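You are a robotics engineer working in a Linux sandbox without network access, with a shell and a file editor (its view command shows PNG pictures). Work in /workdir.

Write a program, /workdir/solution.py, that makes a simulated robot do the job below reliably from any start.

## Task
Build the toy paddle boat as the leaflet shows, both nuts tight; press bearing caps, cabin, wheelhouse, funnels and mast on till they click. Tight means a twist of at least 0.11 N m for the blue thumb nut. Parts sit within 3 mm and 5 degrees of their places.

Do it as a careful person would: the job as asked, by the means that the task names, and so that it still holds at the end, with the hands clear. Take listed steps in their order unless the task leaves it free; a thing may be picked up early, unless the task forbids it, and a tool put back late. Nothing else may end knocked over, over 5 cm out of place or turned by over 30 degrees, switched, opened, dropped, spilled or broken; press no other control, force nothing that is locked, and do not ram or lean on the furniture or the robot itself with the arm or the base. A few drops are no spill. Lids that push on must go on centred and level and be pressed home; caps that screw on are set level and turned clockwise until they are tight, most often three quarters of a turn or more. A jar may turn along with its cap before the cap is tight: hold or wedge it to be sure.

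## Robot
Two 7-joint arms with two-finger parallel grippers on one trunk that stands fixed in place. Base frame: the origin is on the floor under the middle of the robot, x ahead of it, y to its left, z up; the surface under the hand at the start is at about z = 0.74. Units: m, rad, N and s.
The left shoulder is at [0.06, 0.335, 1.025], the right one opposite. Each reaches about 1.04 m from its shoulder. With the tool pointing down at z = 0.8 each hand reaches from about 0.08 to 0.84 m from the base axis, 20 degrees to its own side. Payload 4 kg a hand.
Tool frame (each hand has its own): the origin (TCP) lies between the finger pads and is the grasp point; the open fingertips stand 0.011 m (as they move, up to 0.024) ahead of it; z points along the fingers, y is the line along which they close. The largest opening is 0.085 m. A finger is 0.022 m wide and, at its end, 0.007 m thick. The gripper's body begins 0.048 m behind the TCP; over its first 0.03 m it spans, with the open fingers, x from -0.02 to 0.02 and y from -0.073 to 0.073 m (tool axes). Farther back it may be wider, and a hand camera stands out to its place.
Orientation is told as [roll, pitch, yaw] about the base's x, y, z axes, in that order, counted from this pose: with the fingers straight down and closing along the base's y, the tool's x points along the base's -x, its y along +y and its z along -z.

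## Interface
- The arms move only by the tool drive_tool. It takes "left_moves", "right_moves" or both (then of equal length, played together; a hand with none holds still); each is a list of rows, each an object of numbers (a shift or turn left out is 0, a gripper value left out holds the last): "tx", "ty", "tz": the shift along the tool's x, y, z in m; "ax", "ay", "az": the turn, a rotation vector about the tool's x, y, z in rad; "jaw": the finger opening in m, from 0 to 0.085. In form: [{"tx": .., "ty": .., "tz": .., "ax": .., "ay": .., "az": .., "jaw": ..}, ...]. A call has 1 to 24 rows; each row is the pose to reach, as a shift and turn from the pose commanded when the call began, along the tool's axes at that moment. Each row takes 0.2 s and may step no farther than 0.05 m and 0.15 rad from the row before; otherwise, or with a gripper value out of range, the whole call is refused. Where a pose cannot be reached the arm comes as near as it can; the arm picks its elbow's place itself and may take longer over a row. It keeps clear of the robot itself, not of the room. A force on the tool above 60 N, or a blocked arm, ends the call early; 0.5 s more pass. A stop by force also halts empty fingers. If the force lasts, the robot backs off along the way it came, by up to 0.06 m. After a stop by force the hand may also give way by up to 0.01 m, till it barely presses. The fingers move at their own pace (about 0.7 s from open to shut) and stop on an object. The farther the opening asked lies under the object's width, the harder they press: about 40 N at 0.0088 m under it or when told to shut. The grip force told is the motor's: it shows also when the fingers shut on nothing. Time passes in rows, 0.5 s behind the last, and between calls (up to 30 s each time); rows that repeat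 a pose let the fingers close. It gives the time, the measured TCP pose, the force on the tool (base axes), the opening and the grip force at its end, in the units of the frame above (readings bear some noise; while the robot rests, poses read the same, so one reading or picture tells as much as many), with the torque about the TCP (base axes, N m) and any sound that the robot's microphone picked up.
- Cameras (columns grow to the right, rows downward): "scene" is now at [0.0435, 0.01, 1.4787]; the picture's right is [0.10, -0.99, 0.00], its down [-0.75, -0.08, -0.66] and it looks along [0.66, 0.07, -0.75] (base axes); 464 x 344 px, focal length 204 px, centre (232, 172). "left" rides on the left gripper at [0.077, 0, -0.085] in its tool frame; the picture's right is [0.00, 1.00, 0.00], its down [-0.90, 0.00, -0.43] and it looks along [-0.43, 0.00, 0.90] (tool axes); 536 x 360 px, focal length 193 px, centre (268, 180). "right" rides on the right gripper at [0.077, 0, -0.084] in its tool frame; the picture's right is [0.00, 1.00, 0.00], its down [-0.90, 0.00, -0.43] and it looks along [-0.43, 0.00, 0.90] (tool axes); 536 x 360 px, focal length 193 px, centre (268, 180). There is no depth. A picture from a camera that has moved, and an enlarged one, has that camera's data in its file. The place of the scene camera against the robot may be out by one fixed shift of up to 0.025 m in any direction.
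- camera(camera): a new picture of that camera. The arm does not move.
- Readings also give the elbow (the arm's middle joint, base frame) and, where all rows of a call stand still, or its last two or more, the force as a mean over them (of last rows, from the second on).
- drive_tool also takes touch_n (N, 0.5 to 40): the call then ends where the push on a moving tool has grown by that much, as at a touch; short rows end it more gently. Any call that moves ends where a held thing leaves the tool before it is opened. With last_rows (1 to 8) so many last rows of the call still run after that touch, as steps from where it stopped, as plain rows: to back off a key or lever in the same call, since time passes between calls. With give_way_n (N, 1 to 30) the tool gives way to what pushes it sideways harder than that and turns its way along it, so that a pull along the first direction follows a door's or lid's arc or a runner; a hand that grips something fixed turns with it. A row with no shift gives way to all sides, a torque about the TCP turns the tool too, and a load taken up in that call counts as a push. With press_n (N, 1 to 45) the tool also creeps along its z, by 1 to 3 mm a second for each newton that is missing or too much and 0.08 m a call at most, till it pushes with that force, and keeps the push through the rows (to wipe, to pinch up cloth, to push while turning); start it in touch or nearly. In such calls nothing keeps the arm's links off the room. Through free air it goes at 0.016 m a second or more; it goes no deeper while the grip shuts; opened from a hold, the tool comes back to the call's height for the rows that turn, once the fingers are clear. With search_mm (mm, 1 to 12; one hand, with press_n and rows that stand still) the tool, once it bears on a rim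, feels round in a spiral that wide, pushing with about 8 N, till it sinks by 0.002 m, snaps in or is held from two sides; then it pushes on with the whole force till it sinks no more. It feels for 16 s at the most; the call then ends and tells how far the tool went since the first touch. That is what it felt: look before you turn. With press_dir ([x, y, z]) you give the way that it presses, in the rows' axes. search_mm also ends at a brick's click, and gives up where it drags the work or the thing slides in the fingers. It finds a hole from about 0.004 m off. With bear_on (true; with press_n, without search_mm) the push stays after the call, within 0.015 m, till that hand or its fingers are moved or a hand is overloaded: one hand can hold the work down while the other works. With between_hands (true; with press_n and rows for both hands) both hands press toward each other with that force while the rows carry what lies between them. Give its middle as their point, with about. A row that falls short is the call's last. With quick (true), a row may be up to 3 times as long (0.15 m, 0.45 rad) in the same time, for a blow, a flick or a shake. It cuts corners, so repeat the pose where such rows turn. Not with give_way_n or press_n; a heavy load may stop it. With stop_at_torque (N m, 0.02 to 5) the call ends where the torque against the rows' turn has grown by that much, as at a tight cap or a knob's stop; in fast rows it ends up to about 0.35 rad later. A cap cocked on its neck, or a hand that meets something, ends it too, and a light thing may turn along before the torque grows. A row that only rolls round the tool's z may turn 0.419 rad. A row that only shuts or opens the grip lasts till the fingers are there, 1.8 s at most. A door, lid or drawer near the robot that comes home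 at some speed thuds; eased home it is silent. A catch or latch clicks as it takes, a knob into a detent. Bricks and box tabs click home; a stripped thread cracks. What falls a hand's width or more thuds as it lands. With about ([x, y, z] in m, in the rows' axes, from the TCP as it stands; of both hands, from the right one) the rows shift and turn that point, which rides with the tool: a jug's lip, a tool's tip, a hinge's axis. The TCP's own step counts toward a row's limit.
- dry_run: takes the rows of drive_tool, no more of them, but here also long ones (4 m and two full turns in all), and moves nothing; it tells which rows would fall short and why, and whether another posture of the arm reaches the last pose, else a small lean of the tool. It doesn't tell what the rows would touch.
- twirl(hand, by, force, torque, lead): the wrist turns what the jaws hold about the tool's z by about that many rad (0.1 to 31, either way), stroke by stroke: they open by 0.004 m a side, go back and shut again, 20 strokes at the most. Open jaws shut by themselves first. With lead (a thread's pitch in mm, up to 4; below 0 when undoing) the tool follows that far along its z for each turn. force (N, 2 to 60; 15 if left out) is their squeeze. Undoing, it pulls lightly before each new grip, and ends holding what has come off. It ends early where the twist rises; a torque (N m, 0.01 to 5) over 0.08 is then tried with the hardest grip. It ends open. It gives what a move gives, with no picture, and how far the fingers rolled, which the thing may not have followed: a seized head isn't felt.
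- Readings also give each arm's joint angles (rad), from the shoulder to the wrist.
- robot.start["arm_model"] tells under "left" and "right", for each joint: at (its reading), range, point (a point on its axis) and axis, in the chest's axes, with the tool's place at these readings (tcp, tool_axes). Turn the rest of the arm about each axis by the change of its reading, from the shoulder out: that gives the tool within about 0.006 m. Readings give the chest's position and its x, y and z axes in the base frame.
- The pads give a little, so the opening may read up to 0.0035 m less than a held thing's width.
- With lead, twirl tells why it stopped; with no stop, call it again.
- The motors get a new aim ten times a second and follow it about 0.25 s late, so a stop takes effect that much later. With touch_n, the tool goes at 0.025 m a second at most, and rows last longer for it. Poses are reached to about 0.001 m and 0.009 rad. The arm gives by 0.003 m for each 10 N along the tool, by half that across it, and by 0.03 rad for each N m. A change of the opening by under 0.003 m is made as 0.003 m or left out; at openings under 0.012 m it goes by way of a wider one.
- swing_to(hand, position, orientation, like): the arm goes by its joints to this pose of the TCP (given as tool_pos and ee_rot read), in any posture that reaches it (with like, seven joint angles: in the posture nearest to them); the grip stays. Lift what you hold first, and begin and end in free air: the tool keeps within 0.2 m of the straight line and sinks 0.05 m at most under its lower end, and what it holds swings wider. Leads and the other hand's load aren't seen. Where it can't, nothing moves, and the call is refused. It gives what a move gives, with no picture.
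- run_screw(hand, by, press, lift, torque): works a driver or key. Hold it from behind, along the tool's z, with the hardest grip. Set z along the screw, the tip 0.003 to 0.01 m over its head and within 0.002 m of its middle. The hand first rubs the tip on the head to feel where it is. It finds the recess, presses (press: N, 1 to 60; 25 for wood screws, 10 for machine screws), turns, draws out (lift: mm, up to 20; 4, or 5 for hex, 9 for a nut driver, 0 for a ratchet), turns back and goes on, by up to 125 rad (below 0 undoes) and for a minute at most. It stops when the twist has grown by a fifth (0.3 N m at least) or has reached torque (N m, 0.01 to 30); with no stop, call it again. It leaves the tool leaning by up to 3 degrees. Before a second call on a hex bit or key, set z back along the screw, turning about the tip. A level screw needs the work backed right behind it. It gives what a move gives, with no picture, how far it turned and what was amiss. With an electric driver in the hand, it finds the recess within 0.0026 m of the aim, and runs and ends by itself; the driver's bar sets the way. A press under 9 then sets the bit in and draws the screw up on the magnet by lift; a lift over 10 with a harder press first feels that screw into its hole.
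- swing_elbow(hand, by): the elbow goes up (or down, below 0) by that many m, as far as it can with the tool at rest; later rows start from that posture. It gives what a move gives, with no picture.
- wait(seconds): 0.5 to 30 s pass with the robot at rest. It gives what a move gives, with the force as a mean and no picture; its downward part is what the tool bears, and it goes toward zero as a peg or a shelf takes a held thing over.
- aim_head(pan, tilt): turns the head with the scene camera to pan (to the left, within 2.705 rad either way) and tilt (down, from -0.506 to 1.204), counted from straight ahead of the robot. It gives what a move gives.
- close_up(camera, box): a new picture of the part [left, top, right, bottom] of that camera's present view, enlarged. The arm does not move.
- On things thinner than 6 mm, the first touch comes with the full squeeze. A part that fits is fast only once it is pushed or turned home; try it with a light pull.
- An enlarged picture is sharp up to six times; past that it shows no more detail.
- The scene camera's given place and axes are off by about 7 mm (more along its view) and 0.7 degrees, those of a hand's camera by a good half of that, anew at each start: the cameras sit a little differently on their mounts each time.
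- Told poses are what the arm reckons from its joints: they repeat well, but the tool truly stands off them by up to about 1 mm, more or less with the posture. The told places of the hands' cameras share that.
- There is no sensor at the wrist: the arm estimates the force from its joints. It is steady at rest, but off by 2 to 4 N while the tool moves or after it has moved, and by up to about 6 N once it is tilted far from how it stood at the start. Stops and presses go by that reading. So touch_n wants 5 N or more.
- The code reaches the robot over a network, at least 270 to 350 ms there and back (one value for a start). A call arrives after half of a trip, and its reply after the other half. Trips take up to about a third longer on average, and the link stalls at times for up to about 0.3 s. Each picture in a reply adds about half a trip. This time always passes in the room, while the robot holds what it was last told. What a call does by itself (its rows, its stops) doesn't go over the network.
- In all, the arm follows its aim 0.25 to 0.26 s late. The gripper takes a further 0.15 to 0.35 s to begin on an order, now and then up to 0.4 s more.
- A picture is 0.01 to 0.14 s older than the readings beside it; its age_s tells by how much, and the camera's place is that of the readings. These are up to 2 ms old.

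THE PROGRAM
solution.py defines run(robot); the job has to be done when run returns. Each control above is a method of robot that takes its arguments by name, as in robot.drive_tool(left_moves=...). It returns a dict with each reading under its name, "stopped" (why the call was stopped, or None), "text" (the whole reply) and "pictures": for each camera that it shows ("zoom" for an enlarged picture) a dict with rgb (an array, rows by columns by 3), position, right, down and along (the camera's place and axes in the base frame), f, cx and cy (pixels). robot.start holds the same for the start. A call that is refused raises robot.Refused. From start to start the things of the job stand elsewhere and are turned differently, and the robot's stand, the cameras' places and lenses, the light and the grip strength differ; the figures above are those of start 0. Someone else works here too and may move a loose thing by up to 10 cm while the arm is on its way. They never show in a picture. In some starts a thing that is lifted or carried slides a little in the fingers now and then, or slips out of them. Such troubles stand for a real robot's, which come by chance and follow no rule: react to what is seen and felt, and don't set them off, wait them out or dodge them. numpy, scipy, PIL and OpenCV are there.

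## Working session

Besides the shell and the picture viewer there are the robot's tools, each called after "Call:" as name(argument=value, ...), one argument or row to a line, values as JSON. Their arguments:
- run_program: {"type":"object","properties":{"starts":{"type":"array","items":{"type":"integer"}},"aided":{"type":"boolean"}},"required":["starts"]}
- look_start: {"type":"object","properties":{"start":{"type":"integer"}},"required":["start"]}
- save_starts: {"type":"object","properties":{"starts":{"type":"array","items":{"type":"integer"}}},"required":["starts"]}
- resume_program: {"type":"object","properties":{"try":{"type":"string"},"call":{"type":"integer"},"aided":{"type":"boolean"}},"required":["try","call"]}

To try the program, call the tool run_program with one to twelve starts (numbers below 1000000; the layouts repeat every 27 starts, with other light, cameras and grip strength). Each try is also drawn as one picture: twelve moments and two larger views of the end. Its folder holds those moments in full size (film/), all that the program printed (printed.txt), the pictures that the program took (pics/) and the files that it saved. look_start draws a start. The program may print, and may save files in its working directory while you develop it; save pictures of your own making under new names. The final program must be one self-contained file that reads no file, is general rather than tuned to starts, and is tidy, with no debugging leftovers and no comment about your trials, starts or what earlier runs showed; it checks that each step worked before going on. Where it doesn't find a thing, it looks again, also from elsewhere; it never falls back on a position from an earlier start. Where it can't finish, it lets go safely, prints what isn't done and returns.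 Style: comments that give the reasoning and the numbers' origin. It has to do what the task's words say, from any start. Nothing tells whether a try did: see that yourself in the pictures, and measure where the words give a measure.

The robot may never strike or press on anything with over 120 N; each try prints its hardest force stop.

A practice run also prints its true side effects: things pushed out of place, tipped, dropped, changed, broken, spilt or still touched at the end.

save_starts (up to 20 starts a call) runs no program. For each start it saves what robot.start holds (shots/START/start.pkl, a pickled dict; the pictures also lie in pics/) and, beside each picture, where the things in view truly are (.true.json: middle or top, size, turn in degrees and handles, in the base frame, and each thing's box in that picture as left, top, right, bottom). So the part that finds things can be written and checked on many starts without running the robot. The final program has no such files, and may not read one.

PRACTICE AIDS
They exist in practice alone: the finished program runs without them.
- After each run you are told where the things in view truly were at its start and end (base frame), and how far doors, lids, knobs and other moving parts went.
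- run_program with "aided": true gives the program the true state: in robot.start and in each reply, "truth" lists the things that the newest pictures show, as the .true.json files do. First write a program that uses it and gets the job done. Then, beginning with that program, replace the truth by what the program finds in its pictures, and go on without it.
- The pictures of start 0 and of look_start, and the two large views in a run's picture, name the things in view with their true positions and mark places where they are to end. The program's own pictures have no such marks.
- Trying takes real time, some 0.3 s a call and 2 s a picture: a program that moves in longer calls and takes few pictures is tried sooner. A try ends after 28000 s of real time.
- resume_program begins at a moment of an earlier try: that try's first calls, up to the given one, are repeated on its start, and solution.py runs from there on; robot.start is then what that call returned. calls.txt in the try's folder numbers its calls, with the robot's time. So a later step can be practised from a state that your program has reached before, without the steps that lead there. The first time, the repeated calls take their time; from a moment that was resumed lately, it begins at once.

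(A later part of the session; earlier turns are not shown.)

```bash
cd /workdir; cat src/45_stray.py src/50_hand.py
```

```text
# ---------------------------------------------------------------- finding a part that has fallen

def oddness(picture, kind, things, hiders):
    """How much each pixel looks like a piece of this kind that no known thing accounts for."""
    bare, seen = 255, picture.paints
    expected = np.full(seen.shape, bare, np.uint8)
    points = np.vstack([apply(t.T, t.shape.skin[:, :3]) for t in things] + [picture.eye - UP])
    paints = np.concatenate([t.shape.skin[:, 6] for t in things] + [[bare]])
    pixels, scale = np.rint(picture.project(points)).astype(int), picture.f / (picture.eye[2] - TABLE_Z - 30)
    for k in np.argsort(-norm(points[:-1] - picture.eye)):      # far to near, so that the near covers the far
        cv2.circle(expected, pixels[k].tolist(), int(2.3 * scale + 1), int(paints[k]), -1)

    def near(mask):
        return cv2.dilate(mask.astype(np.uint8), np.ones((int(5 * scale) | 1,) * 2, np.uint8)) > 0

    if kind == "weight":    # no paint of its own: edges on the bare table, or a hole in the hull's red
        step = np.sqrt(picture.slopes(0.7 * scale)[..., ::2].sum(2))
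        odd = (step > 25) & ~near(expected != bare) | (seen != RED) & ~near(expected != RED)
    else:
        odd = np.zeros(seen.shape, bool)
        for paint in set(SHAPES[kind].skin[:, 6]) - {ANY}:
            odd |= (seen == paint) & ~near(np.isin(expected, (paint, STEEL, ANY)))
    coarse = np.stack(np.meshgrid(*(np.arange(2, n, 4) for n in picture.size)), -1)
    ground = picture.on_level(coarse.reshape(-1, 2), TABLE_Z)
    blind = ((ground[:, :2] < WORK_AREA[0] - 15) | (ground[:, :2] > WORK_AREA[1])).any(1)
    for hider in hiders:
        blind |= hider.hides(ground, picture.eye, margin=3.0)
    odd &= cv2.resize(blind.reshape(coarse.shape[:2]).astype(np.uint8), picture.size) == 0
    return cv2.GaussianBlur(odd.astype(np.float32), (0, 0), 0.2 * np.ptp(SHAPES[kind].cloud, axis=0).mean() * scale)


def odd_places(views):
    """Places worth a close look, likeliest first, from (picture, oddness) pairs."""
    peaks = []
    for picture, heat in views:
        v, u = np.nonzero((heat > 0.1) & (heat == cv2.dilate(heat, np.ones((15, 15), np.uint8))))
        peaks += zip(heat[v, u], picture.on_level(np.column_stack([u, v]), TABLE_Z + 20))
    places = []
    for _, place in sorted(peaks, key=lambda peak: -peak[0]):
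        if all(norm(place - other) > 40 for other in places):
            places.append(place)
    return places


def odd_middle(views, place):
    """The point near a place, on the table or on the boat, where the views' odd patches cross."""
    points = place + grid((54, 3), (54, 3), (54, 3)) + (0, 0, 38)
    votes = sum(np.sqrt(cv2.remap(heat, picture.project(points).astype(np.float32).reshape(37, -1, 2), None,
                                  cv2.INTER_LINEAR)).ravel() for picture, heat in views)
    return points[votes > 0.97 * votes.max()].mean(0) if votes.max() > 0 else place


def attitudes(period, step):
    """Turns that cover every way a part can lie, about step (rad) apart."""
    turns = []
    for lean in np.linspace(0, np.pi, 2 * round(np.pi / 2 / step) + 1):
        for heading in np.linspace(0, 2 * np.pi, max(1, round(2 * np.pi * np.sin(lean) / step)), False):
            for spin in np.linspace(0, period, 2 * round(period / step / 2), False) if period else [0]:
                turns.append(flat(yaw=heading) @ pose(turn=(0, lean, 0)) @ flat(yaw=spin))
    return turns


def evidence(shape, T, views):
    """What the pictures' edges say for a pose: each edge point that shows counts for or against it.

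    A sum, not a mean, so that holes and seams tell one face of a part from another.
    """
    total = 0.0
    for picture, blockers in views:
        _, pixels, normals = picture.edges(shape, T, blockers)
        if len(pixels):
            strength, offsets = picture.profiles(pixels, normals, 4)
            faint = (strength * (np.abs(offsets) < 1.6)).max(1)
            total += (faint / (faint + 3) - 0.4).sum()
    return total


def sight(kind, middle, views):
    """The part that lies any way round at about this point, from (picture, blockers) views."""
    shape, period = SHAPES[kind], KINDS[kind].period
    coarse = max(2.5, norm(shape.cloud - shape.middle).max() / 10)
    nudges = [pose(turn=turn) for turn in grid((0.14, 0.13), (0.14, 0.13), (0.14 * bool(period), 0.13))]

    def rank(T, turns, reach, step):
        """T turned about the part's middle in these ways and shifted to suit the edges, best first."""
        ranked = []
        for R in turns:
            P, shifts = T @ pose(shape.middle) @ R @ pose(-shape.middle), grid(*[(reach, step)] * 3)
            sunk = TABLE_Z - apply(P, shape.cloud)[:, 2].min()
            shifts[:, 2] += max(0, sunk)
            shifts = shifts[shifts[:, 2] > sunk - 1 - step]
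            scores = sum(edge_match(shape, P, shifts, picture, [], step) for picture, _ in views)
            ranked.append((scores.max(), shifted(P, shifts[scores.argmax()])))
        return [P for _, P in sorted(ranked, key=lambda r: -r[0])]

    def polish(T):
        T = rank(T, nudges, coarse * (1 if period else 2), coarse / 2.5)[0]
        for capture in (coarse / 1.5, 0.6):
            guess = Guess(T, [3, 3, 3, 0.15, 0.15, 0.15 if period else 1e-4], T[:3, :3])
            T = guess.moved(align([(shape, *view) for view in views], guess, T, capture)[0])
        scores = [likeness(shape, None, T, *view) for view in views]
        thing = Thing(kind, shape, T, np.mean([s for s in scores if s is not None] or [0]))
        note("   pose", thing.score, evidence(shape, T, views), np.degrees(np.arccos(T[2, 2])), apply(T, shape.middle))
        return np.sqrt(thing.score) * evidence(shape, T, views), thing

    poses = rank(pose(middle - shape.middle - 4 * UP), attitudes(period, 0.39 if period else 0.26), 4 * coarse, coarse)
    best = max(map(polish, poses[:12 if period else 30]), key=lambda b: b[0])
    # Boxes and drums have nearly the same outline after a quarter or a half turn.
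    poses = rank(best[1].T, attitudes(period, np.pi / 2), 3 * coarse, coarse / 2.5)
    thing = max([best] + [polish(T) for T in poses[:12]], key=lambda b: b[0])[1]
    gap = thing.points[:, 2].min() - TABLE_Z
    if gap < 2.6:       # heights are good to some 2 mm here; the hull's floor is at 4
        thing.T = shifted(thing.T, -gap * UP)
    return thing


def upright(kind, up):
    """Whether a part stands as it did in the kit when this direction of its own points up."""
    if kind == "wheel":
        return abs(up[1]) < 0.2
    return (abs(up[2]) if kind in ("weight", "float", "ring") else up[2]) > 0.98


def standing(thing):
    """The thing in a level pose, if it stands upright on the table; else None."""
    if not upright(thing.kind, thing.T[2, :3]) or thing.points[:, 2].min() > TABLE_Z + 1:
        return None
    level = flat(yaw=np.arctan2(-thing.T[0, 1], thing.T[1, 1]))
    at = apply(thing.T, thing.shape.middle) - apply(level, thing.shape.middle)
    return Thing(thing.kind, thing.shape, shifted(level, (at[0], at[1], TABLE_Z)), thing.score)


# ---------------------------------------------------------------- hands

class Trouble(Exception):
    """A step did not work out."""


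def tool_pose(at, yaw, tilt=0.0):
    """A tool pointing down with its camera towards yaw; tilt swings the fingers that way too."""
    return flat(*at, yaw) @ pose(turn=(0, -tilt, 0)) @ pose(turn=(np.pi, 0, 0))


class Hand:
    """One arm with its gripper and camera. Every move starts from the measured pose."""
    LEAN = 0.15

    def __init__(self, robot, side):
        self.robot, self.side = robot, side
        self.sign = 1 if side == "left" else -1
        model = robot.start["arm_model"][side]
        joints = np.array(model["point"]) * 1000 + np.array(robot.start["chest position"]) * 1000
        self.shoulder = joints[1]
        self.span = norm(joints[3] - joints[1]) + norm(joints[5] - joints[3])
        self.wrist_back = 1000 * norm(np.subtract(model["point"][5], model["tcp"]))
        self.roll_sign = np.sign(np.dot(model["axis"][6], np.array(model["tool_axes"])[:, 2]))
        self.sound = ""             # all that was heard during this hand's moves
        self.read(robot.start)
        told = robot.start["pictures"][side]
        camera = pose(np.array(told["position"]) * 1000)
        camera[:3, :3] = Rotation.from_matrix(np.array([told[k] for k in ("right", "down", "along")]).T).as_matrix()
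        self.mount = inv(self.T) @ camera
        self.lens = {k: told[k] for k in ("f", "cx", "cy")}
        self.frame = np.array(told["rgb"].shape[1::-1])
        self.table_tint = None      # the table's colour as this camera sees it
        self.load = None            # the part in the fingers
        self.home = None            # where it was taken from

    def read(self, reply):
        side = self.side
        self.T = pose(np.array(reply[side + "_tool_pos"]) * 1000)
        self.T[:3, :3] = Rotation.from_euler("xyz", reply[side + "_ee_rot"]).as_matrix() @ np.diag([-1, 1, -1])
        self.aim = self.T
        self.width = reply[side + "_width"] * 1000
        self.squeeze = reply[side + "_grasp_force"]
        self.joints = np.array(reply[side + "_joint angles"])
        self.stopped = reply["stopped"]
        self.sound += str(reply.get("heard", ""))

    @property
    def at(self):
        return self.T[:3, 3]

    @property
    def clicked(self):
        return "snap" in self.sound or "click" in self.sound

    def spare_reach(self, T):
        """How much farther the arm could stretch with the tool at T."""
        return self.span - norm(T[:3, 3] - self.wrist_back * T[:3, 2] - self.shoulder)

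    def within_reach(self, T):
        """T, drawn back level towards the shoulder as far as the arm needs."""
        back = unit((self.shoulder - T[:3, 3]) * (1, 1, 0))
        return next((P for P in (shifted(T, d * back) for d in range(0, 200, 3)) if self.spare_reach(P) > 6), T)

    def outward(self, T):
        """The heading from the shoulder to T: with the camera that way the last joint is mid-range."""
        return np.arctan2(*(T[:3, 3] - self.shoulder)[1::-1])

    def drive(self, poses, jaw=None, **options):
        """One drive_tool call through these poses."""
        rows = []
        for T in poses:
            step = inv(self.aim) @ T
            values = np.r_[step[:3, 3] / 1000, turn_of(step)]
            rows.append(dict(zip(("tx", "ty", "tz", "ax", "ay", "az"), values.tolist())))
            if jaw is not None:
                rows[-1]["jaw"] = float(np.clip(jaw, 0, 85)) / 1000
        self.read(self.robot.drive_tool(**{self.side + "_moves": rows}, **options))
        # Rows count from the commanded pose, which isn't told. The tool lands within some 0.4 mm
        # of it, so after a plain move the last row tells more about it than the reading does.
        miss = inv(poses[-1]) @ self.T
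        if not self.stopped and "press_n" not in options and norm(miss[:3, 3]) < 1.8 and norm(turn_of(miss)) < 0.012:
            self.aim = poses[-1] @ pose(0.4 * miss[:3, 3], 0.4 * turn_of(miss))

    def line(self, T, step):
        """Poses along the straight way to T, step (mm) and at most 0.14 rad apart.

        The wrist rolls whichever way round keeps its last joint off the stop.
        """
        way = inv(self.aim) @ T
        quat = Rotation.from_matrix(way[:3, :3]).as_quat()
        roll = wrap(2 * np.arctan2(quat[2], quat[3]))
        lean = turn_of(way @ pose(turn=(0, 0, -roll)))
        if abs(self.joints[6] + self.roll_sign * roll) > np.pi and abs(roll) > 0.5:
            roll -= 2 * np.pi * np.sign(roll)
        count = int(np.ceil(max(norm(way[:3, 3]) / step, np.hypot(roll, norm(lean)) / 0.14, 1)))
        return [self.aim @ pose(way[:3, 3] * s, lean * s) @ pose(turn=(0, 0, roll * s))
                for s in np.arange(1, count + 1) / count]

    def move(self, T, jaw=None, step=40.0, **options):
        """Go straight to T; raises Trouble if the tool does not get there."""
        for _ in range(8):
            poses = self.line(T, step)
            self.drive(poses[:20] + [T] * (len(poses) <= 20), jaw, **options)
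            if self.stopped:
                raise Trouble(f"the {self.side} hand was stopped: {self.stopped}")
            if norm(self.at - T[:3, 3]) < 2.5 and norm(turn_of(inv(self.T) @ T)) < 0.02:
                return
        raise Trouble(f"the {self.side} hand can't reach {np.round(T[:3, 3])}")

    def rise(self, height):
        self.move(self.within_reach(shifted(self.T, (0, 0, height))))

    def creep(self, T, force, step=1.5):
        """Ease straight to T; True if the tool touched something before it got there."""
        poses = self.line(T, step)
        while poses:
            self.drive(poses[:22] + [T] * (len(poses) <= 22), touch_n=force)
            if self.stopped:
                return True
            poses = poses[22:]
        return False

    def set_jaw(self, width):
        aim = self.aim
        self.drive([aim] * 3, width)
        self.aim = aim

    def press(self, force, rows=6, **options):
        """Push down with this force.

        An outstretched arm that is pushed straight down slides outwards, so the push leans in.
        """
        way = unit(-UP - self.LEAN * unit((self.at - self.shoulder) * (1, 1, 0)))
        self.drive([self.aim] * rows, press_n=force, press_dir=(way @ self.aim[:3, :3]).tolist(), **options)

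    def look(self, points=None, most=6.0):
        """A picture; with points, the largest close-up that holds them all."""
        if points is None:
            data = self.robot.camera(camera=self.side)["pictures"][self.side]
        else:
            q = apply(inv(self.T @ self.mount), points)
            pixels = q[:, :2] / np.maximum(q[:, 2:], 1.0) * self.lens["f"] + [self.lens["cx"], self.lens["cy"]]
            low, high = np.clip(pixels.min(0), 0, self.frame), np.clip(pixels.max(0), 0, self.frame)
            size = self.frame * np.clip(((high - low + 8) / self.frame).max(), 1 / most, 0.98)
            corner = np.clip((low + high - size) / 2, 0, self.frame - size)
            box = np.rint(np.r_[corner, corner + size]).astype(int).tolist()
            data = self.robot.close_up(camera=self.side, box=box)["pictures"]["zoom"]
        return Picture(data, self.T @ self.mount, self.T, self.width, self.table_tint)

    def calibrate(self):
        """Find where the camera really sits by looking at the hand's own finger pads.

        The told mount is several millimetres off; the pads, wide open and nearly shut, give it
        to about 0.1 mm at the fingertips, which is where it matters.
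        """
        pads = pads_shape(self.width)
        wide = self.look(apply(self.T, pads.edges[:, :3]), most=2.0)
        coarse = hunt(pads, [self.T], grid((14, 1.4), (14, 1.4), (14, 1.4)), wide, [], 1.4)
        guess = Guess(self.T, [6, 6, 6, 0.012, 0.012, 0.012])
        step = align([(pads, wide, [])], guess, coarse, capture=1.5)[0]
        self.mount = inv(guess.moved(step)) @ self.T @ self.mount
        pictures = []
        for width, sides in ((85, (-1, 1)), (25, (0,))):
            self.set_jaw(width)
            points = pads_shape(self.width).edges[:, :3]
            for side in sides:
                picture = self.look(apply(self.T, points[points[:, 1] * side >= 0]))
                picture.camera, picture.eye = self.mount, self.mount[:3, 3]     # work in the tool frame
                pictures.append(picture)
        guess = Guess(np.eye(4), [2, 2, 2, 0.012, 0.012, 0.012])
        # The narrow opening may be a step or two of its 0.4 mm reading off what the picture shows.
        fits = [align([(pads_shape(p.width + slack * (p.width < 50)), p, []) for p in pictures], guess, guess.T, 0.8)
                for slack in (0, -0.4, 0.4, -0.8, 0.8)]
        step, _, support = next((fit for fit in fits if fit[2] > 0.85), max(fits, key=lambda fit: fit[2]))
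        self.mount = inv(guess.moved(step)) @ self.mount
        return support
```

```bash
cd /workdir; cat src/60_plan.py src/80_run.py
```

```text
# ---------------------------------------------------------------- choosing a grip

# width: between the pads; turns: headings of the tool against the part (0 and pi close across
# it); point: the point of the part that is held; low: how far over the part's underside the
# fingertips end; ahead: offsets of the pads towards the camera
Grip = namedtuple("Grip", "width turns point low ahead", defaults=[(0.0,)])
ROUND, ACROSS, ALONG = tuple(np.arange(24) * np.pi / 12), (0.0, np.pi), (np.pi / 2, -np.pi / 2)
GRIPS = {
    "hull": [Grip(2.9, ACROSS, (-45, y, 31), 24) for y in (-46.5, 46.5)],       # by a side wall
    "weight": [Grip(24.0, ROUND, (0, 0, 15), 9)],                               # over the 6 mm pocket
    "float": [Grip(35.7, ACROSS, (0, 0, 20), 12), Grip(41.8, ALONG, (0, 0, 21), 15)],
    "wheel": [Grip(48.4, ACROSS, (0, 0, 47), 41)],                              # over the arms' pegs
    "cap": [Grip(29.8, ALONG, (0, 0, 7), 2.5, (-4.5, 4.5))],                    # off-centre, to miss the wheel
    "deck": [Grip(61.9, ALONG, (BLOCK_X, 0, 9), 4.8), Grip(45.9, ACROSS, (BLOCK_X + 8, 0, 9), 4.8)],
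    "nut": [Grip(21.6, ROUND, (0, 0, 9), 4)],
    "purple sailor": [Grip(17.4, ROUND, (0, 0, 8), 3)],
    "green sailor": [Grip(17.4, ROUND, (0, 0, 8), 3)],
    "ring": [Grip(34.0, ROUND, (0, 0, 5), 1.7)],
    "cabin": [Grip(51.9, ACROSS, (0, 0, 22), 12), Grip(67.9, ALONG, (0, 0, 27), 21)],
    "wheelhouse": [Grip(37.9, ACROSS, (0, 0, 26), 17), Grip(31.9, ALONG, (1, 0, 26), 17)],      # by its roof
    "funnel": [Grip(20.8, ROUND, (0, 0, 34), 27)],                              # by its band
    "mast": [Grip(18.2, ROUND, (0, 0, 5), 1.7)],
}
DECKED_HULL_GRIPS = [Grip(45.9, ACROSS, (BLOCK_X, 0, RIM + 9), RIM + 4.8)]      # by the deck's block
TILTS = (0.0, 0.15, 0.3, 0.45, 0.6)
Plan = namedtuple("Plan", "cost hand thing grip opening take put")      # take, put: the tool against the part


def grip_pose(grip, turn, tilt=0.0, ahead=0.0):
    """The tool's pose in the part's frame."""
    # The pad's lowest point is on its 4.8 mm corner, 6.2 mm off its middle line.
    tips = 4.8 + (grip.point[2] - grip.low - 4.8 - 6.2 * abs(np.sin(tilt))) / np.cos(tilt)
    T = tool_pose(np.add(grip.point, (ahead * np.cos(turn), ahead * np.sin(turn), 0)), turn, tilt)
    return T @ pose((0, 0, tips - tip_ahead(grip.width)))


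def clearance(T, width, points, most=10.0):
    """The gap between the hand at T and the nearest of these points."""
    q = apply(inv(T), points)
    boxes = gripper_boxes(width)
    q = q[((q > boxes[:, 0].min(0) - most) & (q < boxes[:, 1].max(0) + most)).all(1)].astype(np.float32)
    for low, high in boxes.astype(np.float32):
        most = norm(np.maximum(np.maximum(low - q, q - high), 0)).min(initial=most)
    return most


def hand_points(T, width):
    """Points all through the hand at T, for the other hand to keep clear of."""
    share = grid((1, 0.5), (1, 0.5), (1, 0.5)) / 2 + 0.5
    return apply(T, np.vstack([low + share * (high - low) for low, high in gripper_boxes(width)]))


def strain(hand, T):
    """How awkward a pose is for an arm; infinite if it is out of its range."""
    spare = min(hand.spare_reach(T), hand.spare_reach(shifted(T, (0, 0, 70))))
    roll = abs(wrap(yaw_of(T) - hand.outward(T)))
    if spare < 8 or roll > 2.4:
        return np.inf
    return max(0, 60 - spare) / 12 + roll ** 2 / 2


def stance_cost(hand, T, width, points, leaflet):
    """What speaks against coming straight down to T with the jaws this far open."""
    cost = strain(hand, T)
    if np.isfinite(cost):
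        points = points[points[:, 2] > hand_points(T, width)[:, 2].min() - 1.0]
        gap = min(clearance(shifted(T, (0, 0, up)), width, points) for up in (0, 20))
        gap = min([gap] + [clearance(shifted(T, (0, 0, up)), width, leaflet, 20) - 8 for up in (0, 70)])
        cost += np.inf if gap < 1.0 else 12 / gap
    return cost


def plan_move(hands, thing, goal, table, grips=None):
    """The easiest way for one hand to take a thing and set it at the goal pose, or None."""
    others = table.points(but=thing)
    ends = [(T, others[norm(others[:, :2] - T[:2, 3]) < 170]) for T in (thing.T, goal)]
    leaflet, period = table.leaflet.points, KINDS[thing.kind].period
    best = None
    for tilt, hand, (choice, grip) in product(TILTS, hands, enumerate(grips or GRIPS[thing.kind])):
        for ahead, (room, penalty) in product(grip.ahead, ((12, 0), (6, 3))):
            base = 6 * tilt + penalty + 0.5 * choice
            if best and base >= best.cost:
                continue
            holds = [grip_pose(grip, turn, tilt, ahead) for turn in grip.turns]
            take, put = (np.array([stance_cost(hand, T @ hold, grip.width + extra, points, leaflet) for hold in holds])
                         for (T, points), extra in zip(ends, (room, 5)))
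            costs = base + take[:, None] + put
            if period > np.pi:      # only a part that looks the same when turned may be put down turned
                costs[~np.eye(len(holds), dtype=bool)] = np.inf
            i, j = np.unravel_index(costs.argmin(), costs.shape)
            if costs[i, j] < (best.cost if best else np.inf):
                best = Plan(costs[i, j], hand, thing, grip, grip.width + room, holds[i], holds[j])
    return best


# Any way to pinch a part that lies anyhow: the axis along which the jaws close, the width there
# and the point held.
Pinch = namedtuple("Pinch", "axis width point")
PINCHES = {
    "weight": [Pinch(1, 24.0, (0, 0, 10)), Pinch(2, 20.0, (0, 0, 10))],
    "float": [Pinch(axis, width, (0, 0, 14)) for axis, width in enumerate((41.8, 35.7, 27.6))],
    "wheel": [Pinch(1, 48.4, (0, 0, 48))] + [Pinch(0, 53.8, (0, y, 26.6)) for y in (-22, 22)],
    "cap": [Pinch(axis, width, (0, 0, 6)) for axis, width in enumerate((29.8, 11.8, 11.8))],
    "deck": [Pinch(0, 61.9, (BLOCK_X, 0, 9)), Pinch(1, 45.9, (BLOCK_X, 0, 9))],
    "nut": [Pinch(1, 21.6, (0, 0, 9)), Pinch(2, 18.0, (0, 0, 9))],
    "purple sailor": [Pinch(1, 17.4, (0, 0, 13)), Pinch(2, 35.5, (0, 0, 17.7))],
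    "green sailor": [Pinch(1, 17.4, (0, 0, 13)), Pinch(2, 35.5, (0, 0, 17.7))],
    "ring": [Pinch(1, 34.0, (0, 0, 5)), Pinch(2, 9.9, (0, 0, 5))],
    "cabin": [Pinch(0, 67.9, (0, 0, 20)), Pinch(1, 51.9, (0, 0, 20))],
    "wheelhouse": [Pinch(0, 31.9, (1, 0, 24)), Pinch(1, 37.9, (1, 0, 24))],
    "funnel": [Pinch(1, 18.8, (0, 0, 15)), Pinch(1, 20.8, (0, 0, 33)), Pinch(2, 37.9, (0, 0, 19))],
    "mast": [Pinch(1, 7.7, (0, 0, 25.5)), Pinch(1, 18.2, (0, 0, 6))],
}
# Close to the table the camera stops the tool at a tilt of -0.57 and the wrist at 1.25. That
# is just enough to turn a part by a quarter between taking it and setting it down.
STEEP_TILTS = (0.0, 0.3, -0.3, 0.6, -0.45, 1.12, 1.25, -0.55, 1.02)


def spun_level(thing):
    """A round part's pose, spun about its axis so that its x lies level; the wheel's z ends up."""
    shape, up = thing.shape, thing.T[2, :3]
    if thing.kind == "wheel":
        return thing.T @ pose(shape.middle, (0, np.arctan2(up[0], up[2]), 0)) @ pose(-shape.middle)
    return thing.T if KINDS[thing.kind].period else thing.T @ flat(yaw=np.arctan2(-up[0], up[1]))


def pinch_holds(thing):
    """Each way to hold a part and to rest it after: pinch, tool in the part's frame, side up, tilt then."""
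    up, cloud = thing.T[2, :3], thing.shape.cloud
    for pinch in PINCHES[thing.kind]:
        spins = ACROSS if KINDS[thing.kind].period or pinch.axis == 2 else ROUND
        for spin, tilt, (deep, ahead) in product(spins, STEEP_TILTS, ((7, 0), (2, 0), (5, 6), (5, -6))):
            y = np.eye(3)[2] * np.cos(spin) if pinch.axis == 2 else flat(yaw=spin)[:3, pinch.axis]
            if abs(y @ up) > 0.5:
                continue
            z = unit((y @ up) * y - up)
            hold = pose(pinch.point)
            hold[:3, :3] = np.column_stack([np.cross(y, z), y, z])
            hold = hold @ pose(turn=(0, tilt, 0)) @ pose((ahead, 0, deep - tip_ahead(pinch.width)))
            side = np.eye(3)[0 if pinch.axis == 2 else 2]
            for rest in (side, -side, np.cross(y, side), np.cross(side, y)):
                rest_tilt = np.arctan2(hold[:3, 0] @ rest, -hold[:3, 2] @ rest)
                if not min(STEEP_TILTS) - 0.04 < rest_tilt < max(STEEP_TILTS) + 0.04:
                    continue
                T = hold
                for normal, floor in ((up, TABLE_Z - thing.at[2]), (rest, (cloud @ rest).min())):
                    lack = floor + 1.2 - (hand_points(T, pinch.width) @ normal).min()
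                    T = shifted(T, max(lack, 0) * unit(normal - (normal @ y) * y))
                x, _, z = apply(inv(T), pinch.point)
                bite = min(tip_ahead(pinch.width) - z, 11 - abs(x))     # how far the pads cover the point
                if bite > (-2.5 if thing.kind == "cap" else 1.5):       # the cap's flat ends hold at a corner
                    yield pinch, T, rest, rest_tilt, bite


def plan_rescues(hands, thing, table):
    """Plans, best first, to bring a part to a free place and nearer to upright; each with its pose there."""
    thing.T = spun_level(thing)
    shape, leaflet = thing.shape, table.leaflet.points
    others = table.points(but=thing)
    around = np.vstack([others[norm(others - thing.at) < 300], thing.points])
    takes = []
    for pinch, hold, rest, rest_tilt, bite in pinch_holds(thing):
        # Each quarter turn that is still to do costs more than any awkward pose.
        base = 0 if upright(thing.kind, rest) else 40 if rest[2] > -0.5 else 80
        for hand, (room, penalty) in product(hands, ((12, 0), (6, 3))):
            cost = stance_cost(hand, thing.T @ hold, pinch.width + room, around, leaflet)
            if np.isfinite(cost):
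                cost += base + penalty + max(0, 6 - bite) + 2 * abs(rest_tilt) + 3 * norm((thing.T @ hold)[:2, 2])
                takes.append((cost, hand, pinch, room, hold, rest, rest_tilt))
    # Free places near the robot's middle, where both hands reach, but a roll away from the edge.
    radius = norm(shape.cloud - shape.middle).max()
    places = grid((130, 20), (440, 20)) + (WORK_AREA[0, 0] + 175 + radius / 2, 40, 0)
    nearest = cKDTree(np.vstack([others, leaflet])[:, :2]).query
    room = nearest(places[:, :2])[0] - min(radius, 55)
    price = norm(places - (WORK_AREA[0, 0], 0, 0)) / 60 + 150 / np.clip(room, 1, 70)
    order = np.argsort(price)[:80:4]
    for cost, hand, pinch, extra, hold, rest, rest_tilt in sorted(takes, key=lambda take: take[0])[:60:2]:
        best = (np.inf, None)
        for yaw in ROUND:
            R = tool_pose((0, 0, 0), yaw, rest_tilt) @ inv(hold)
            R = shifted(R, (*-apply(R, shape.middle)[:2], TABLE_Z - apply(R, shape.cloud)[:, 2].min()))
            for k in order:
                T = shifted(R, places[k])
                total = price[k] + strain(hand, T @ hold)
                if not upright(thing.kind, rest):       # it should lie so that the next turn is easy
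                    top = np.arctan2(*T[1::-1, 1 if thing.kind == "wheel" else 2])
                    total += min(strain(each, tool_pose(T[:3, 3], top + turn, tilt))
                                 for each in hands for turn, tilt in ((0, -0.45), (np.pi, 1.12)))
                if total < best[0] and nearest(apply(T, shape.cloud[::9])[:, :2])[0].min() > 12:
                    total += stance_cost(hand, T @ hold, pinch.width + 20, others, leaflet)
                    best = min(best, (total, T), key=lambda b: b[0])
        if best[1] is not None:
            yield Plan(cost + best[0], hand, thing, pinch, pinch.width + extra, hold, hold), best[1]


def stud_reach(hands, T):
    """The reach that the left and the right arm have to spare straight over the stud on their side."""
    studs = sorted(apply(T, [(x, 0, 70) for x in STUDS]), key=lambda p: -p[1])
    return np.array([hand.spare_reach(pose(stud, (np.pi, 0, 0))) for hand, stud in zip(hands, studs)])


def plan_berth(hands, boat, table):
    """Where to slide the boat, along a free way, so that its studs are in easy reach."""
    others = np.vstack([table.points(but=boat)[::7], table.leaflet.points])
    others = others[(norm(others[:, :2] - boat.at[:2]) < 380) & (others[:, 2] < TABLE_Z + 80)]
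    low, high = boat.shape.cloud[:, :2].min(0), boat.shape.cloud[:, :2].max(0)

    def gap(T):
        q = apply(inv(T), others)[:, :2]
        return norm(np.maximum(np.maximum(low - q, q - high), 0)).min(initial=40)

    def cost(step):
        short = np.maximum(60 - stud_reach(hands, slid(step)), 0)
        return (short ** 2).sum() / 40 + 0.05 * norm(step[:2]) + 15 * abs(step[2])

    def slid(step):
        return shifted(boat.T, (step[0], step[1], 0)) @ flat(yaw=step[2])

    least, best = min(15, gap(boat.T) - 1), (np.inf, boat.T)
    for price, step in sorted(((cost(s), s) for s in grid((150, 10), (100, 10), (0.46, 0.15))), key=lambda c: c[0]):
        if price > best[0]:
            break
        gaps = [gap(slid(share * step)) for share in np.linspace(0.2, 1, 5)]
        if min(gaps) > least and apply(slid(step), PLAN @ np.eye(2, 3))[:, 0].min() > WORK_AREA[0, 0] + 40:
            best = min(best, (price + 40 - gaps[-1], slid(step)), key=lambda b: b[0])
    return best[1]


def run(robot):
    builder = Builder(robot)
    jobs = [(action, step) for step in STEPS for action in (builder.fit, builder.tighten)
            if action == builder.fit or step.fit == "screw"]
    try:
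        builder.get_ready()
        while jobs:
            builder.persist(*jobs[0])
            jobs.pop(0)
        print("The boat is built.")
    except (Trouble, robot.Refused) as trouble:
        print(f"Stopped: {trouble}. Not done:", ", ".join(f"{action.__name__} {step.kind}" for action, step in jobs))
    finally:
        try:
            builder.free_hands()
        except (Trouble, robot.Refused) as trouble:
            print(f"The hands could not be parked: {trouble}.")
```

```bash
cd /workdir; sed -n 1,300p src/70_build.py
```

```text
# ---------------------------------------------------------------- building

# The leaflet's steps: the part, the part it goes on, its place in that one's frame, how far it
# slides over its peg or into its pocket, and how it is fastened.
Step = namedtuple("Step", "kind on place travel fit")
STEPS = [
    Step("weight", "hull", flat(4.6, 22, FLOOR), 6, "set"),
    Step("weight", "hull", flat(4.6, -22, FLOOR), 6, "set"),
    Step("float", "hull", flat(-45.5, 0, FLOOR), 7, "set"),
    Step("wheel", "hull", flat(AXLE_X, 0, 31 - 26.6), 10, "set"),
    Step("cap", "hull", flat(AXLE_X, ARM_Y, 37.8), 5.5, "click"),
    Step("cap", "hull", flat(AXLE_X, -ARM_Y, 37.8), 5.5, "click"),
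    Step("deck", "hull", flat(0, 0, RIM), 16, "set"),
    Step("nut", "deck", flat(STUDS[0], 0, DECK_TOP), 12.5, "screw"),
    Step("nut", "deck", flat(STUDS[1], 0, DECK_TOP), 12.5, "screw"),
    Step("purple sailor", "deck", flat(15.5, 31, DECK_TOP), 8, "set"),
    Step("green sailor", "deck", flat(15.5, -31, DECK_TOP), 8, "set"),
    Step("ring", "deck", flat(72.7, 0, DECK_TOP), 11, "set"),
    Step("cabin", "deck", flat(BLOCK_X, 0, DECK_TOP), 10, "click"),
    Step("wheelhouse", "cabin", flat(17, 0, CABIN_TOP), 8, "click"),
    Step("funnel", "cabin", flat(-21.2, 14.1, CABIN_TOP), 9, "click"),
    Step("funnel", "cabin", flat(-21.2, -14.1, CABIN_TOP), 9, "click"),
    Step("mast", "wheelhouse", flat(-3, 0, 27), 8, "click"),
]
REST = {"set": 0.0, "click": 1.5, "screw": 6.0}     # how far over its place a part lies till it is fastened
PITCH = 1.0     # the nuts go down their 6 mm in six turns
TIGHT = 0.2     # N m: the 0.11 asked for, and a margin for the wrist's estimate


class Builder:
    def __init__(self, robot):
        self.robot = robot
        self.hands = [Hand(robot, "left"), Hand(robot, "right")]
        self.table = None
        self.fitted = [("hull", np.eye(4))]     # kind and place in the boat's frame
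        self.thread_left = 0.0                  # how far the latest nut still has to go down

    def other(self, hand):
        return self.hands[hand.sign > 0]

    # ------------------------------------------------------------ looking round

    def get_ready(self):
        """Calibrate both cameras and find the leaflet, the hull and the deck."""
        views = []
        for hand in self.hands:
            told = hand.mount
            for y in (260, 340, 180):       # each gives the fingers another background
                hand.mount = told
                hand.move(tool_pose((700, y * hand.sign, 1030), 0, 0.55), jaw=85)
                if hand.calibrate() > 0.7:
                    break
            else:
                raise Trouble(f"the {hand.side} camera doesn't show its fingers")
            hand.set_jaw(85)
            views.append(hand.look())
        self.table = Table(find_leaflet(views))
        for hand, view in zip(self.hands, views):
            self.table.update(view, ("hull", "deck"))
            hand.table_tint = view.table_tint
            self.park(hand)
        self.survey()

    def missing(self, kinds):
        return [kind for kind in kinds if len(self.table.of_kind(kind)) < self.table.left[kind]]

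    def survey(self, kinds=KINDS):
        """Look the table over, strip by strip, till these kinds have all been found; gives the views."""
        if not self.missing(kinds): return []  # dev
        left, right = self.hands
        views = []
        for hand, y, strips in ((left, 330, (370,)), (left, 120, (130,)), (right, -90, (-280, -60)),
                                (right, -330, (-280, -60)), (left, 400, (130, 480)), (left, 100, (370,))):
            if not self.missing(kinds):
                break
            self.use(hand)
            self.travel(hand, tool_pose((600, y, 1110), 0, 0.28), jaw=85)
            self.table.update(hand.look(), self.missing(("hull", "deck")))
            for strip, x in product(strips, (625, 835)):
                picture = hand.look([(x - 125, strip - 190, TABLE_Z), (x + 125, strip + 190, TABLE_Z)])
                self.table.update(picture)
                views.append((picture, self.hiders(hand, picture) + [self.table.leaflet.body]))
        note("survey", self.missing(KINDS), " ".join("%s:%.2f(%d,%d)" % (t.kind[:6], t.score, *t.at[:2]) for t in self.table.things))
        return views

    def find(self, kind):
        self.survey(["hull", kind])
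        if not self.table.of_kind(kind):
            raise Trouble(f"the {kind} is not to be seen")
        return self.table.of_kind(kind)

    @property
    def boat(self):
        if self.missing(["hull"]):
            raise Trouble("the hull is not to be seen")
        return self.table.of_kind("hull")[0]

    def place_of(self, step):
        """Where a step's part belongs, in the boat's frame."""
        return next(T for kind, T in self.fitted if kind == step.on) @ step.place

    def hiders(self, hand, picture):
        """Both hands and the held part, as things that block a picture."""
        other = self.other(hand)
        more = Shape().add(gripper_shape(other.width), other.T)
        if hand.load:
            more.add(hand.load.shape, hand.T @ hand.load.T, solids_only=True)
        return [picture.hand, more]

    def locate_boat(self, hand):
        """Measure the boat's pose afresh; it shifts a little with every push."""
        boat = self.boat
        picture = hand.look(boat.points)
        blockers = self.hiders(hand, picture)
        starts = (boat.T, settle(boat.shape, 2 * np.pi, boat.T, picture, blockers, 8))
        seen = max((refine(boat.shape, Guess(T, (2, 2, 0.3, 0.002, 0.002, 0.02)), picture, blockers) for T in starts),
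                   key=lambda guess: guess.support)
        note("boat", seen.support, seen.at, yaw_of(seen.T), seen.at - boat.at, turn_of(seen.T)[:2] * 1000)
        trace(picture, boat.shape, seen.T, blockers)
        if seen.support < 0.55:
            raise Trouble("the boat is not where it was")
        boat.T = flat(*seen.at[:2], TABLE_Z, yaw_of(seen.T))

    def locate_fitted(self, hand, picture, kind, place, spread):
        """Fit one of the boat's parts in a picture, starting from its place on the boat."""
        rest = Shape()
        for other, T in self.fitted:
            if other != kind or norm(T[:3, 3] - place[:3, 3]) > 10:
                rest.add(SHAPES[other], self.boat.T @ T, solids_only=True)
        blockers = self.hiders(hand, picture) + [rest]
        guess = Guess(self.boat.T @ place, spread[:5] + (spread[5] if KINDS[kind].period else 1e-4,))
        start = hunt(SHAPES[kind], [guess.T], grid(*((2 * s, 0.7) for s in spread[:3])), picture, blockers, 0.7)
        seen = refine(SHAPES[kind], guess, picture, blockers, start)
        note("fitted", kind, seen.support, seen.at - guess.at, turn_of(seen.T @ inv(guess.T)) * 1000)
        trace(picture, SHAPES[kind], seen.T, blockers)
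        return seen

    # ------------------------------------------------------------ moving

    def park(self, hand):
        if hand.at[1] * hand.sign < 420 or hand.at[0] > 540:
            self.travel(hand, tool_pose((520, 430 * hand.sign, 1010), 0, 0.1))

    def use(self, hand):
        """Get the other hand out of this one's way."""
        self.park(self.other(hand))

    def travel(self, hand, T, jaw=None):
        """Go up, over whatever stands on the way, and down to T."""
        start, points = hand.T, self.table.points()
        # How far the hand reaches out sideways and below the TCP: a steep one has its wrist or camera low.
        steep = any(not -0.1 < P[2, 0] < 0.6 or abs(P[2, 1]) > 0.3 for P in (start, T))
        radius, hang = (330, 70) if steep else (125, 27)
        way = T[:2, 3] - start[:2, 3]
        along = np.clip((points[:, :2] - start[:2, 3]) @ way / max(way @ way, 1), 0, 1)
        passed = points[norm(points[:, :2] - start[:2, 3] - np.outer(along, way)) < radius]
        if hand.load:
            hang = max(hang, *(P[2, 3] - apply(P, hand.load.points)[:, 2].min() for P in (start, T)))
        level = passed[:, 2].max(initial=TABLE_Z) + hang + 14
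        if start[2, 3] < level - 3:
            hand.rise(level - start[2, 3])
        over = hand.within_reach(shifted(T, (0, 0, max(0, level - T[2, 3]))))
        leaflet = self.table.leaflet.points
        if min(clearance(P, 85, leaflet, 20) for P in hand.line(over, 30)) < 8:
            for P in (hand.T, over):
                hand.move(shifted(P, (min(0, 640 - P[0, 3]), 0, 0)))
        hand.move(over, jaw)
        if over[2, 3] > T[2, 3] + 1:
            hand.move(T)

    def over_boat(self, hand, T):
        """T, raised till the hand and its load clear the boat wherever that stands."""
        lowest = apply(T, hand.load.points)[:, 2].min() if hand.load else T[2, 3] - 27
        return hand.within_reach(shifted(T, (0, 0, max(30, self.boat.points[:, 2].max() + 14 - lowest))))

    def hold_boat(self, hand, spots, busy):
        """Bear down on one of these spots of the boat, well clear of the other hand's poses."""
        points, leaflet = self.table.points(), self.table.leaflet.points
        busy = np.vstack([hand_points(T, 45) for T in busy])

        def cost(T):
            gap = min(clearance(shifted(T, (0, 0, up)), 0, busy, 60) for up in (0, 40, 80))
            return stance_cost(hand, T, 0, points, leaflet) + 4 * norm(T[:2, 2]) + 200 / gap if gap > 12 else np.inf

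        T = min((self.boat.T @ grip_pose(Grip(0, None, (x, y, z + 5), z + 3), turn, tilt)
                 for (x, y, z), turn, tilt in product(spots, ROUND, TILTS[::2])), key=cost)
        note("hold", hand.side, cost(T), apply(inv(self.boat.T), T[:3, 3]), "yaw", yaw_of(T), "tilt", norm(T[:2, 2]))
        if not np.isfinite(cost(T)):
            raise Trouble(f"the {hand.side} hand finds no room to hold the boat")
        self.travel(hand, shifted(T, (0, 0, 60)), jaw=0)
        hand.move(shifted(T, (0, 0, 4)))
        if not hand.creep(shifted(T, (0, 0, -9)), 5) or hand.at[2] > T[2, 3] + 1:
            raise Trouble("the holding hand did not land on the boat")
        hand.press(20, bear_on=True)

    def unhold(self, hand):
        hand.rise(70)
        self.park(hand)

    # ------------------------------------------------------------ taking a part

    def inspect(self, hand, thing):
        """Look round a thing from close by; False if it or a neighbour has been moved."""
        before = [t for t in self.table.things if norm(t.at - thing.at) < 110]
        self.table.update(hand.look(thing.at + grid((110, 110), (110, 110))))
        after = [t for t in self.table.things if norm(t.at - thing.at) < 100]
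        if thing not in after or any(all(norm(t.at - b.at) > 5 for b in before) for t in after):
            note("changed", thing.kind, thing in after, [(t.kind, round(float(t.score), 2), t.at[:2].round().tolist()) for t in after if t not in before])
            return False
        picture = hand.look(thing.points)
        blockers = self.table.blockers(picture, thing.at, [t for t in self.table.things if t is not thing])
        seen = []
        # Front and back of the cabin and the wheelhouse differ only in white pegs on white roofs.
        for turn in (0, np.pi) if thing.kind in ("cabin", "wheelhouse") else (0,):
            T = settle(thing.shape, KINDS[thing.kind].period, thing.T @ flat(yaw=turn), picture, blockers, 4)
            _, pixels, normals = picture.edges(thing.shape, T, blockers)
            strength, offsets = picture.profiles(pixels, normals, 3)
            faint = (strength * (np.abs(offsets) < 1.5)).max(1)
            seen.append(((faint / (faint + 2)).mean(), T))
        note("inspect", thing.kind, [(round(float(s), 3), T[:3, 3] - thing.at, round(float(yaw_of(T)), 2)) for s, T in seen])
        heading, thing.T = yaw_of(thing.T), max(seen, key=lambda s: s[0])[1]
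        trace(picture, thing.shape, thing.T, blockers)
        return abs(wrap(yaw_of(thing.T) - heading)) < 0.2

    def grasp(self, plan):
        """From over a thing, come down and close the fingers on it."""
        hand, thing, grip = plan.hand, plan.thing, plan.grip
        T = thing.T @ plan.take
        points = self.table.points()
        top = points[norm(points[:, :2] - T[:2, 3]) < grip.width / 2 + 30, 2].max()
        hand.move(shifted(T, (0, 0, max(top + 5 - hand_points(T, grip.width)[:, 2].min(), 5))), plan.opening)
        if hand.creep(T, 7, step=4):
            raise Trouble(f"the fingers met something on their way down to the {thing.kind}")
        hand.set_jaw(max(grip.width - 11, 0))
        if not -3 < hand.width - grip.width < 2 or hand.squeeze < 8:
            raise Trouble(f"the fingers did not close on the {thing.kind}")

    def lift_off(self, plan):
        """Grasp a part, which from then on goes with the hand."""
        hand, thing = plan.hand, plan.thing
        self.grasp(plan)
        self.table.things.remove(thing)
        held = inv(hand.T) @ thing.T
        held[1, 3] = inv(plan.take)[1, 3]       # the jaws centre it; the table still tells its height
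        hand.load, hand.home = Thing(thing.kind, thing.shape, held), thing.T

    def take(self, kind, goal):
        """Pick up a part of this kind so that it can be set at the goal; gives the hand."""
        for _ in range(8):
            things = self.find(kind)
            plans = [plan_move(self.hands, thing, goal(), self.table) for thing in things]
            plan = min(filter(None, plans), key=lambda p: p.cost, default=None)
            if not plan:
                self.bring_out(things[0])
                continue
            hand, thing = plan.hand, plan.thing
            note("plan", kind, hand.side, plan.cost, plan.grip.width, plan.opening, "tilt", norm(plan.take[:2, 2]), "yaw", yaw_of(thing.T @ plan.take), yaw_of(goal() @ plan.put))
            self.use(hand)
            self.travel(hand, shifted(thing.T @ plan.take, (0, 0, 70)), jaw=max(plan.opening, 60))
            if not self.inspect(hand, thing):
                continue
            self.lift_off(plan)
            self.measure_load(hand, hand.look(self.near_load(hand)), (1.0, 0.4, 0.15, 0.004, 0.004, 0.015))
            # From here on the part counts as held the way it is to be put down.
            turn = plan.take @ inv(plan.put)
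            hand.load.T, hand.home = hand.load.T @ turn, hand.home @ turn
            return hand
        raise Trouble(f"the {kind} can't be taken")

    def near_load(self, hand, room=7):
        points = apply(hand.T, hand.load.points)
        return np.vstack([points + room, points - room])

    def measure_load(self, hand, picture, spread):
        """Fit the held part's pose; the spread is along the heading, the jaws and the vertical."""
        load = hand.load
        axes = flat(yaw=yaw_of(hand.T))[:3, :3]
        spin = spread[5] if KINDS[load.kind].period else 1e-4
        T = hand.T @ load.T
        seen = refine(load.shape, Guess(T, spread[:5] + (spin,), axes), picture)
        note("load", load.kind, seen.support, (seen.at - T[:3, 3]) @ axes, turn_of(seen.T @ inv(T)) @ axes * 1000, np.sqrt(np.diag(seen.cov))[:3])
        if seen.support < 0.55:     # it may have slid along the pads or swivelled between them
            pads = hand.T @ pose((0, 0, tip_ahead(hand.width) - 6))
            poses = [pads @ pose(turn=(0, turn, 0)) @ inv(pads) @ T for turn in np.arange(-6, 7) * 0.05]
            start = hunt(load.shape, poses, grid((8, 0.8), (0, 1), (8, 0.8)) @ axes.T, picture, step=0.8)
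            seen = refine(load.shape, Guess(start, (2, 0.3, 2, 0.004, 0.05, spin), axes), picture)
            note("slid", load.kind, seen.support, (seen.at - T[:3, 3]) @ axes, turn_of(seen.T @ inv(T)) @ axes * 1000, np.sqrt(np.diag(seen.cov))[:3])
        trace(picture, load.shape, seen.T, None)
        if seen.support < 0.45:
            raise Trouble(f"the {load.kind} is not in the fingers as it should be")
        load.T = inv(hand.T) @ seen.T

    def let_go(self, hand, room=5):
        hand.set_jaw(hand.width + room)
        hand.load = None
        hand.rise(45)

    def set_down(self, hand, T, room=5):
```

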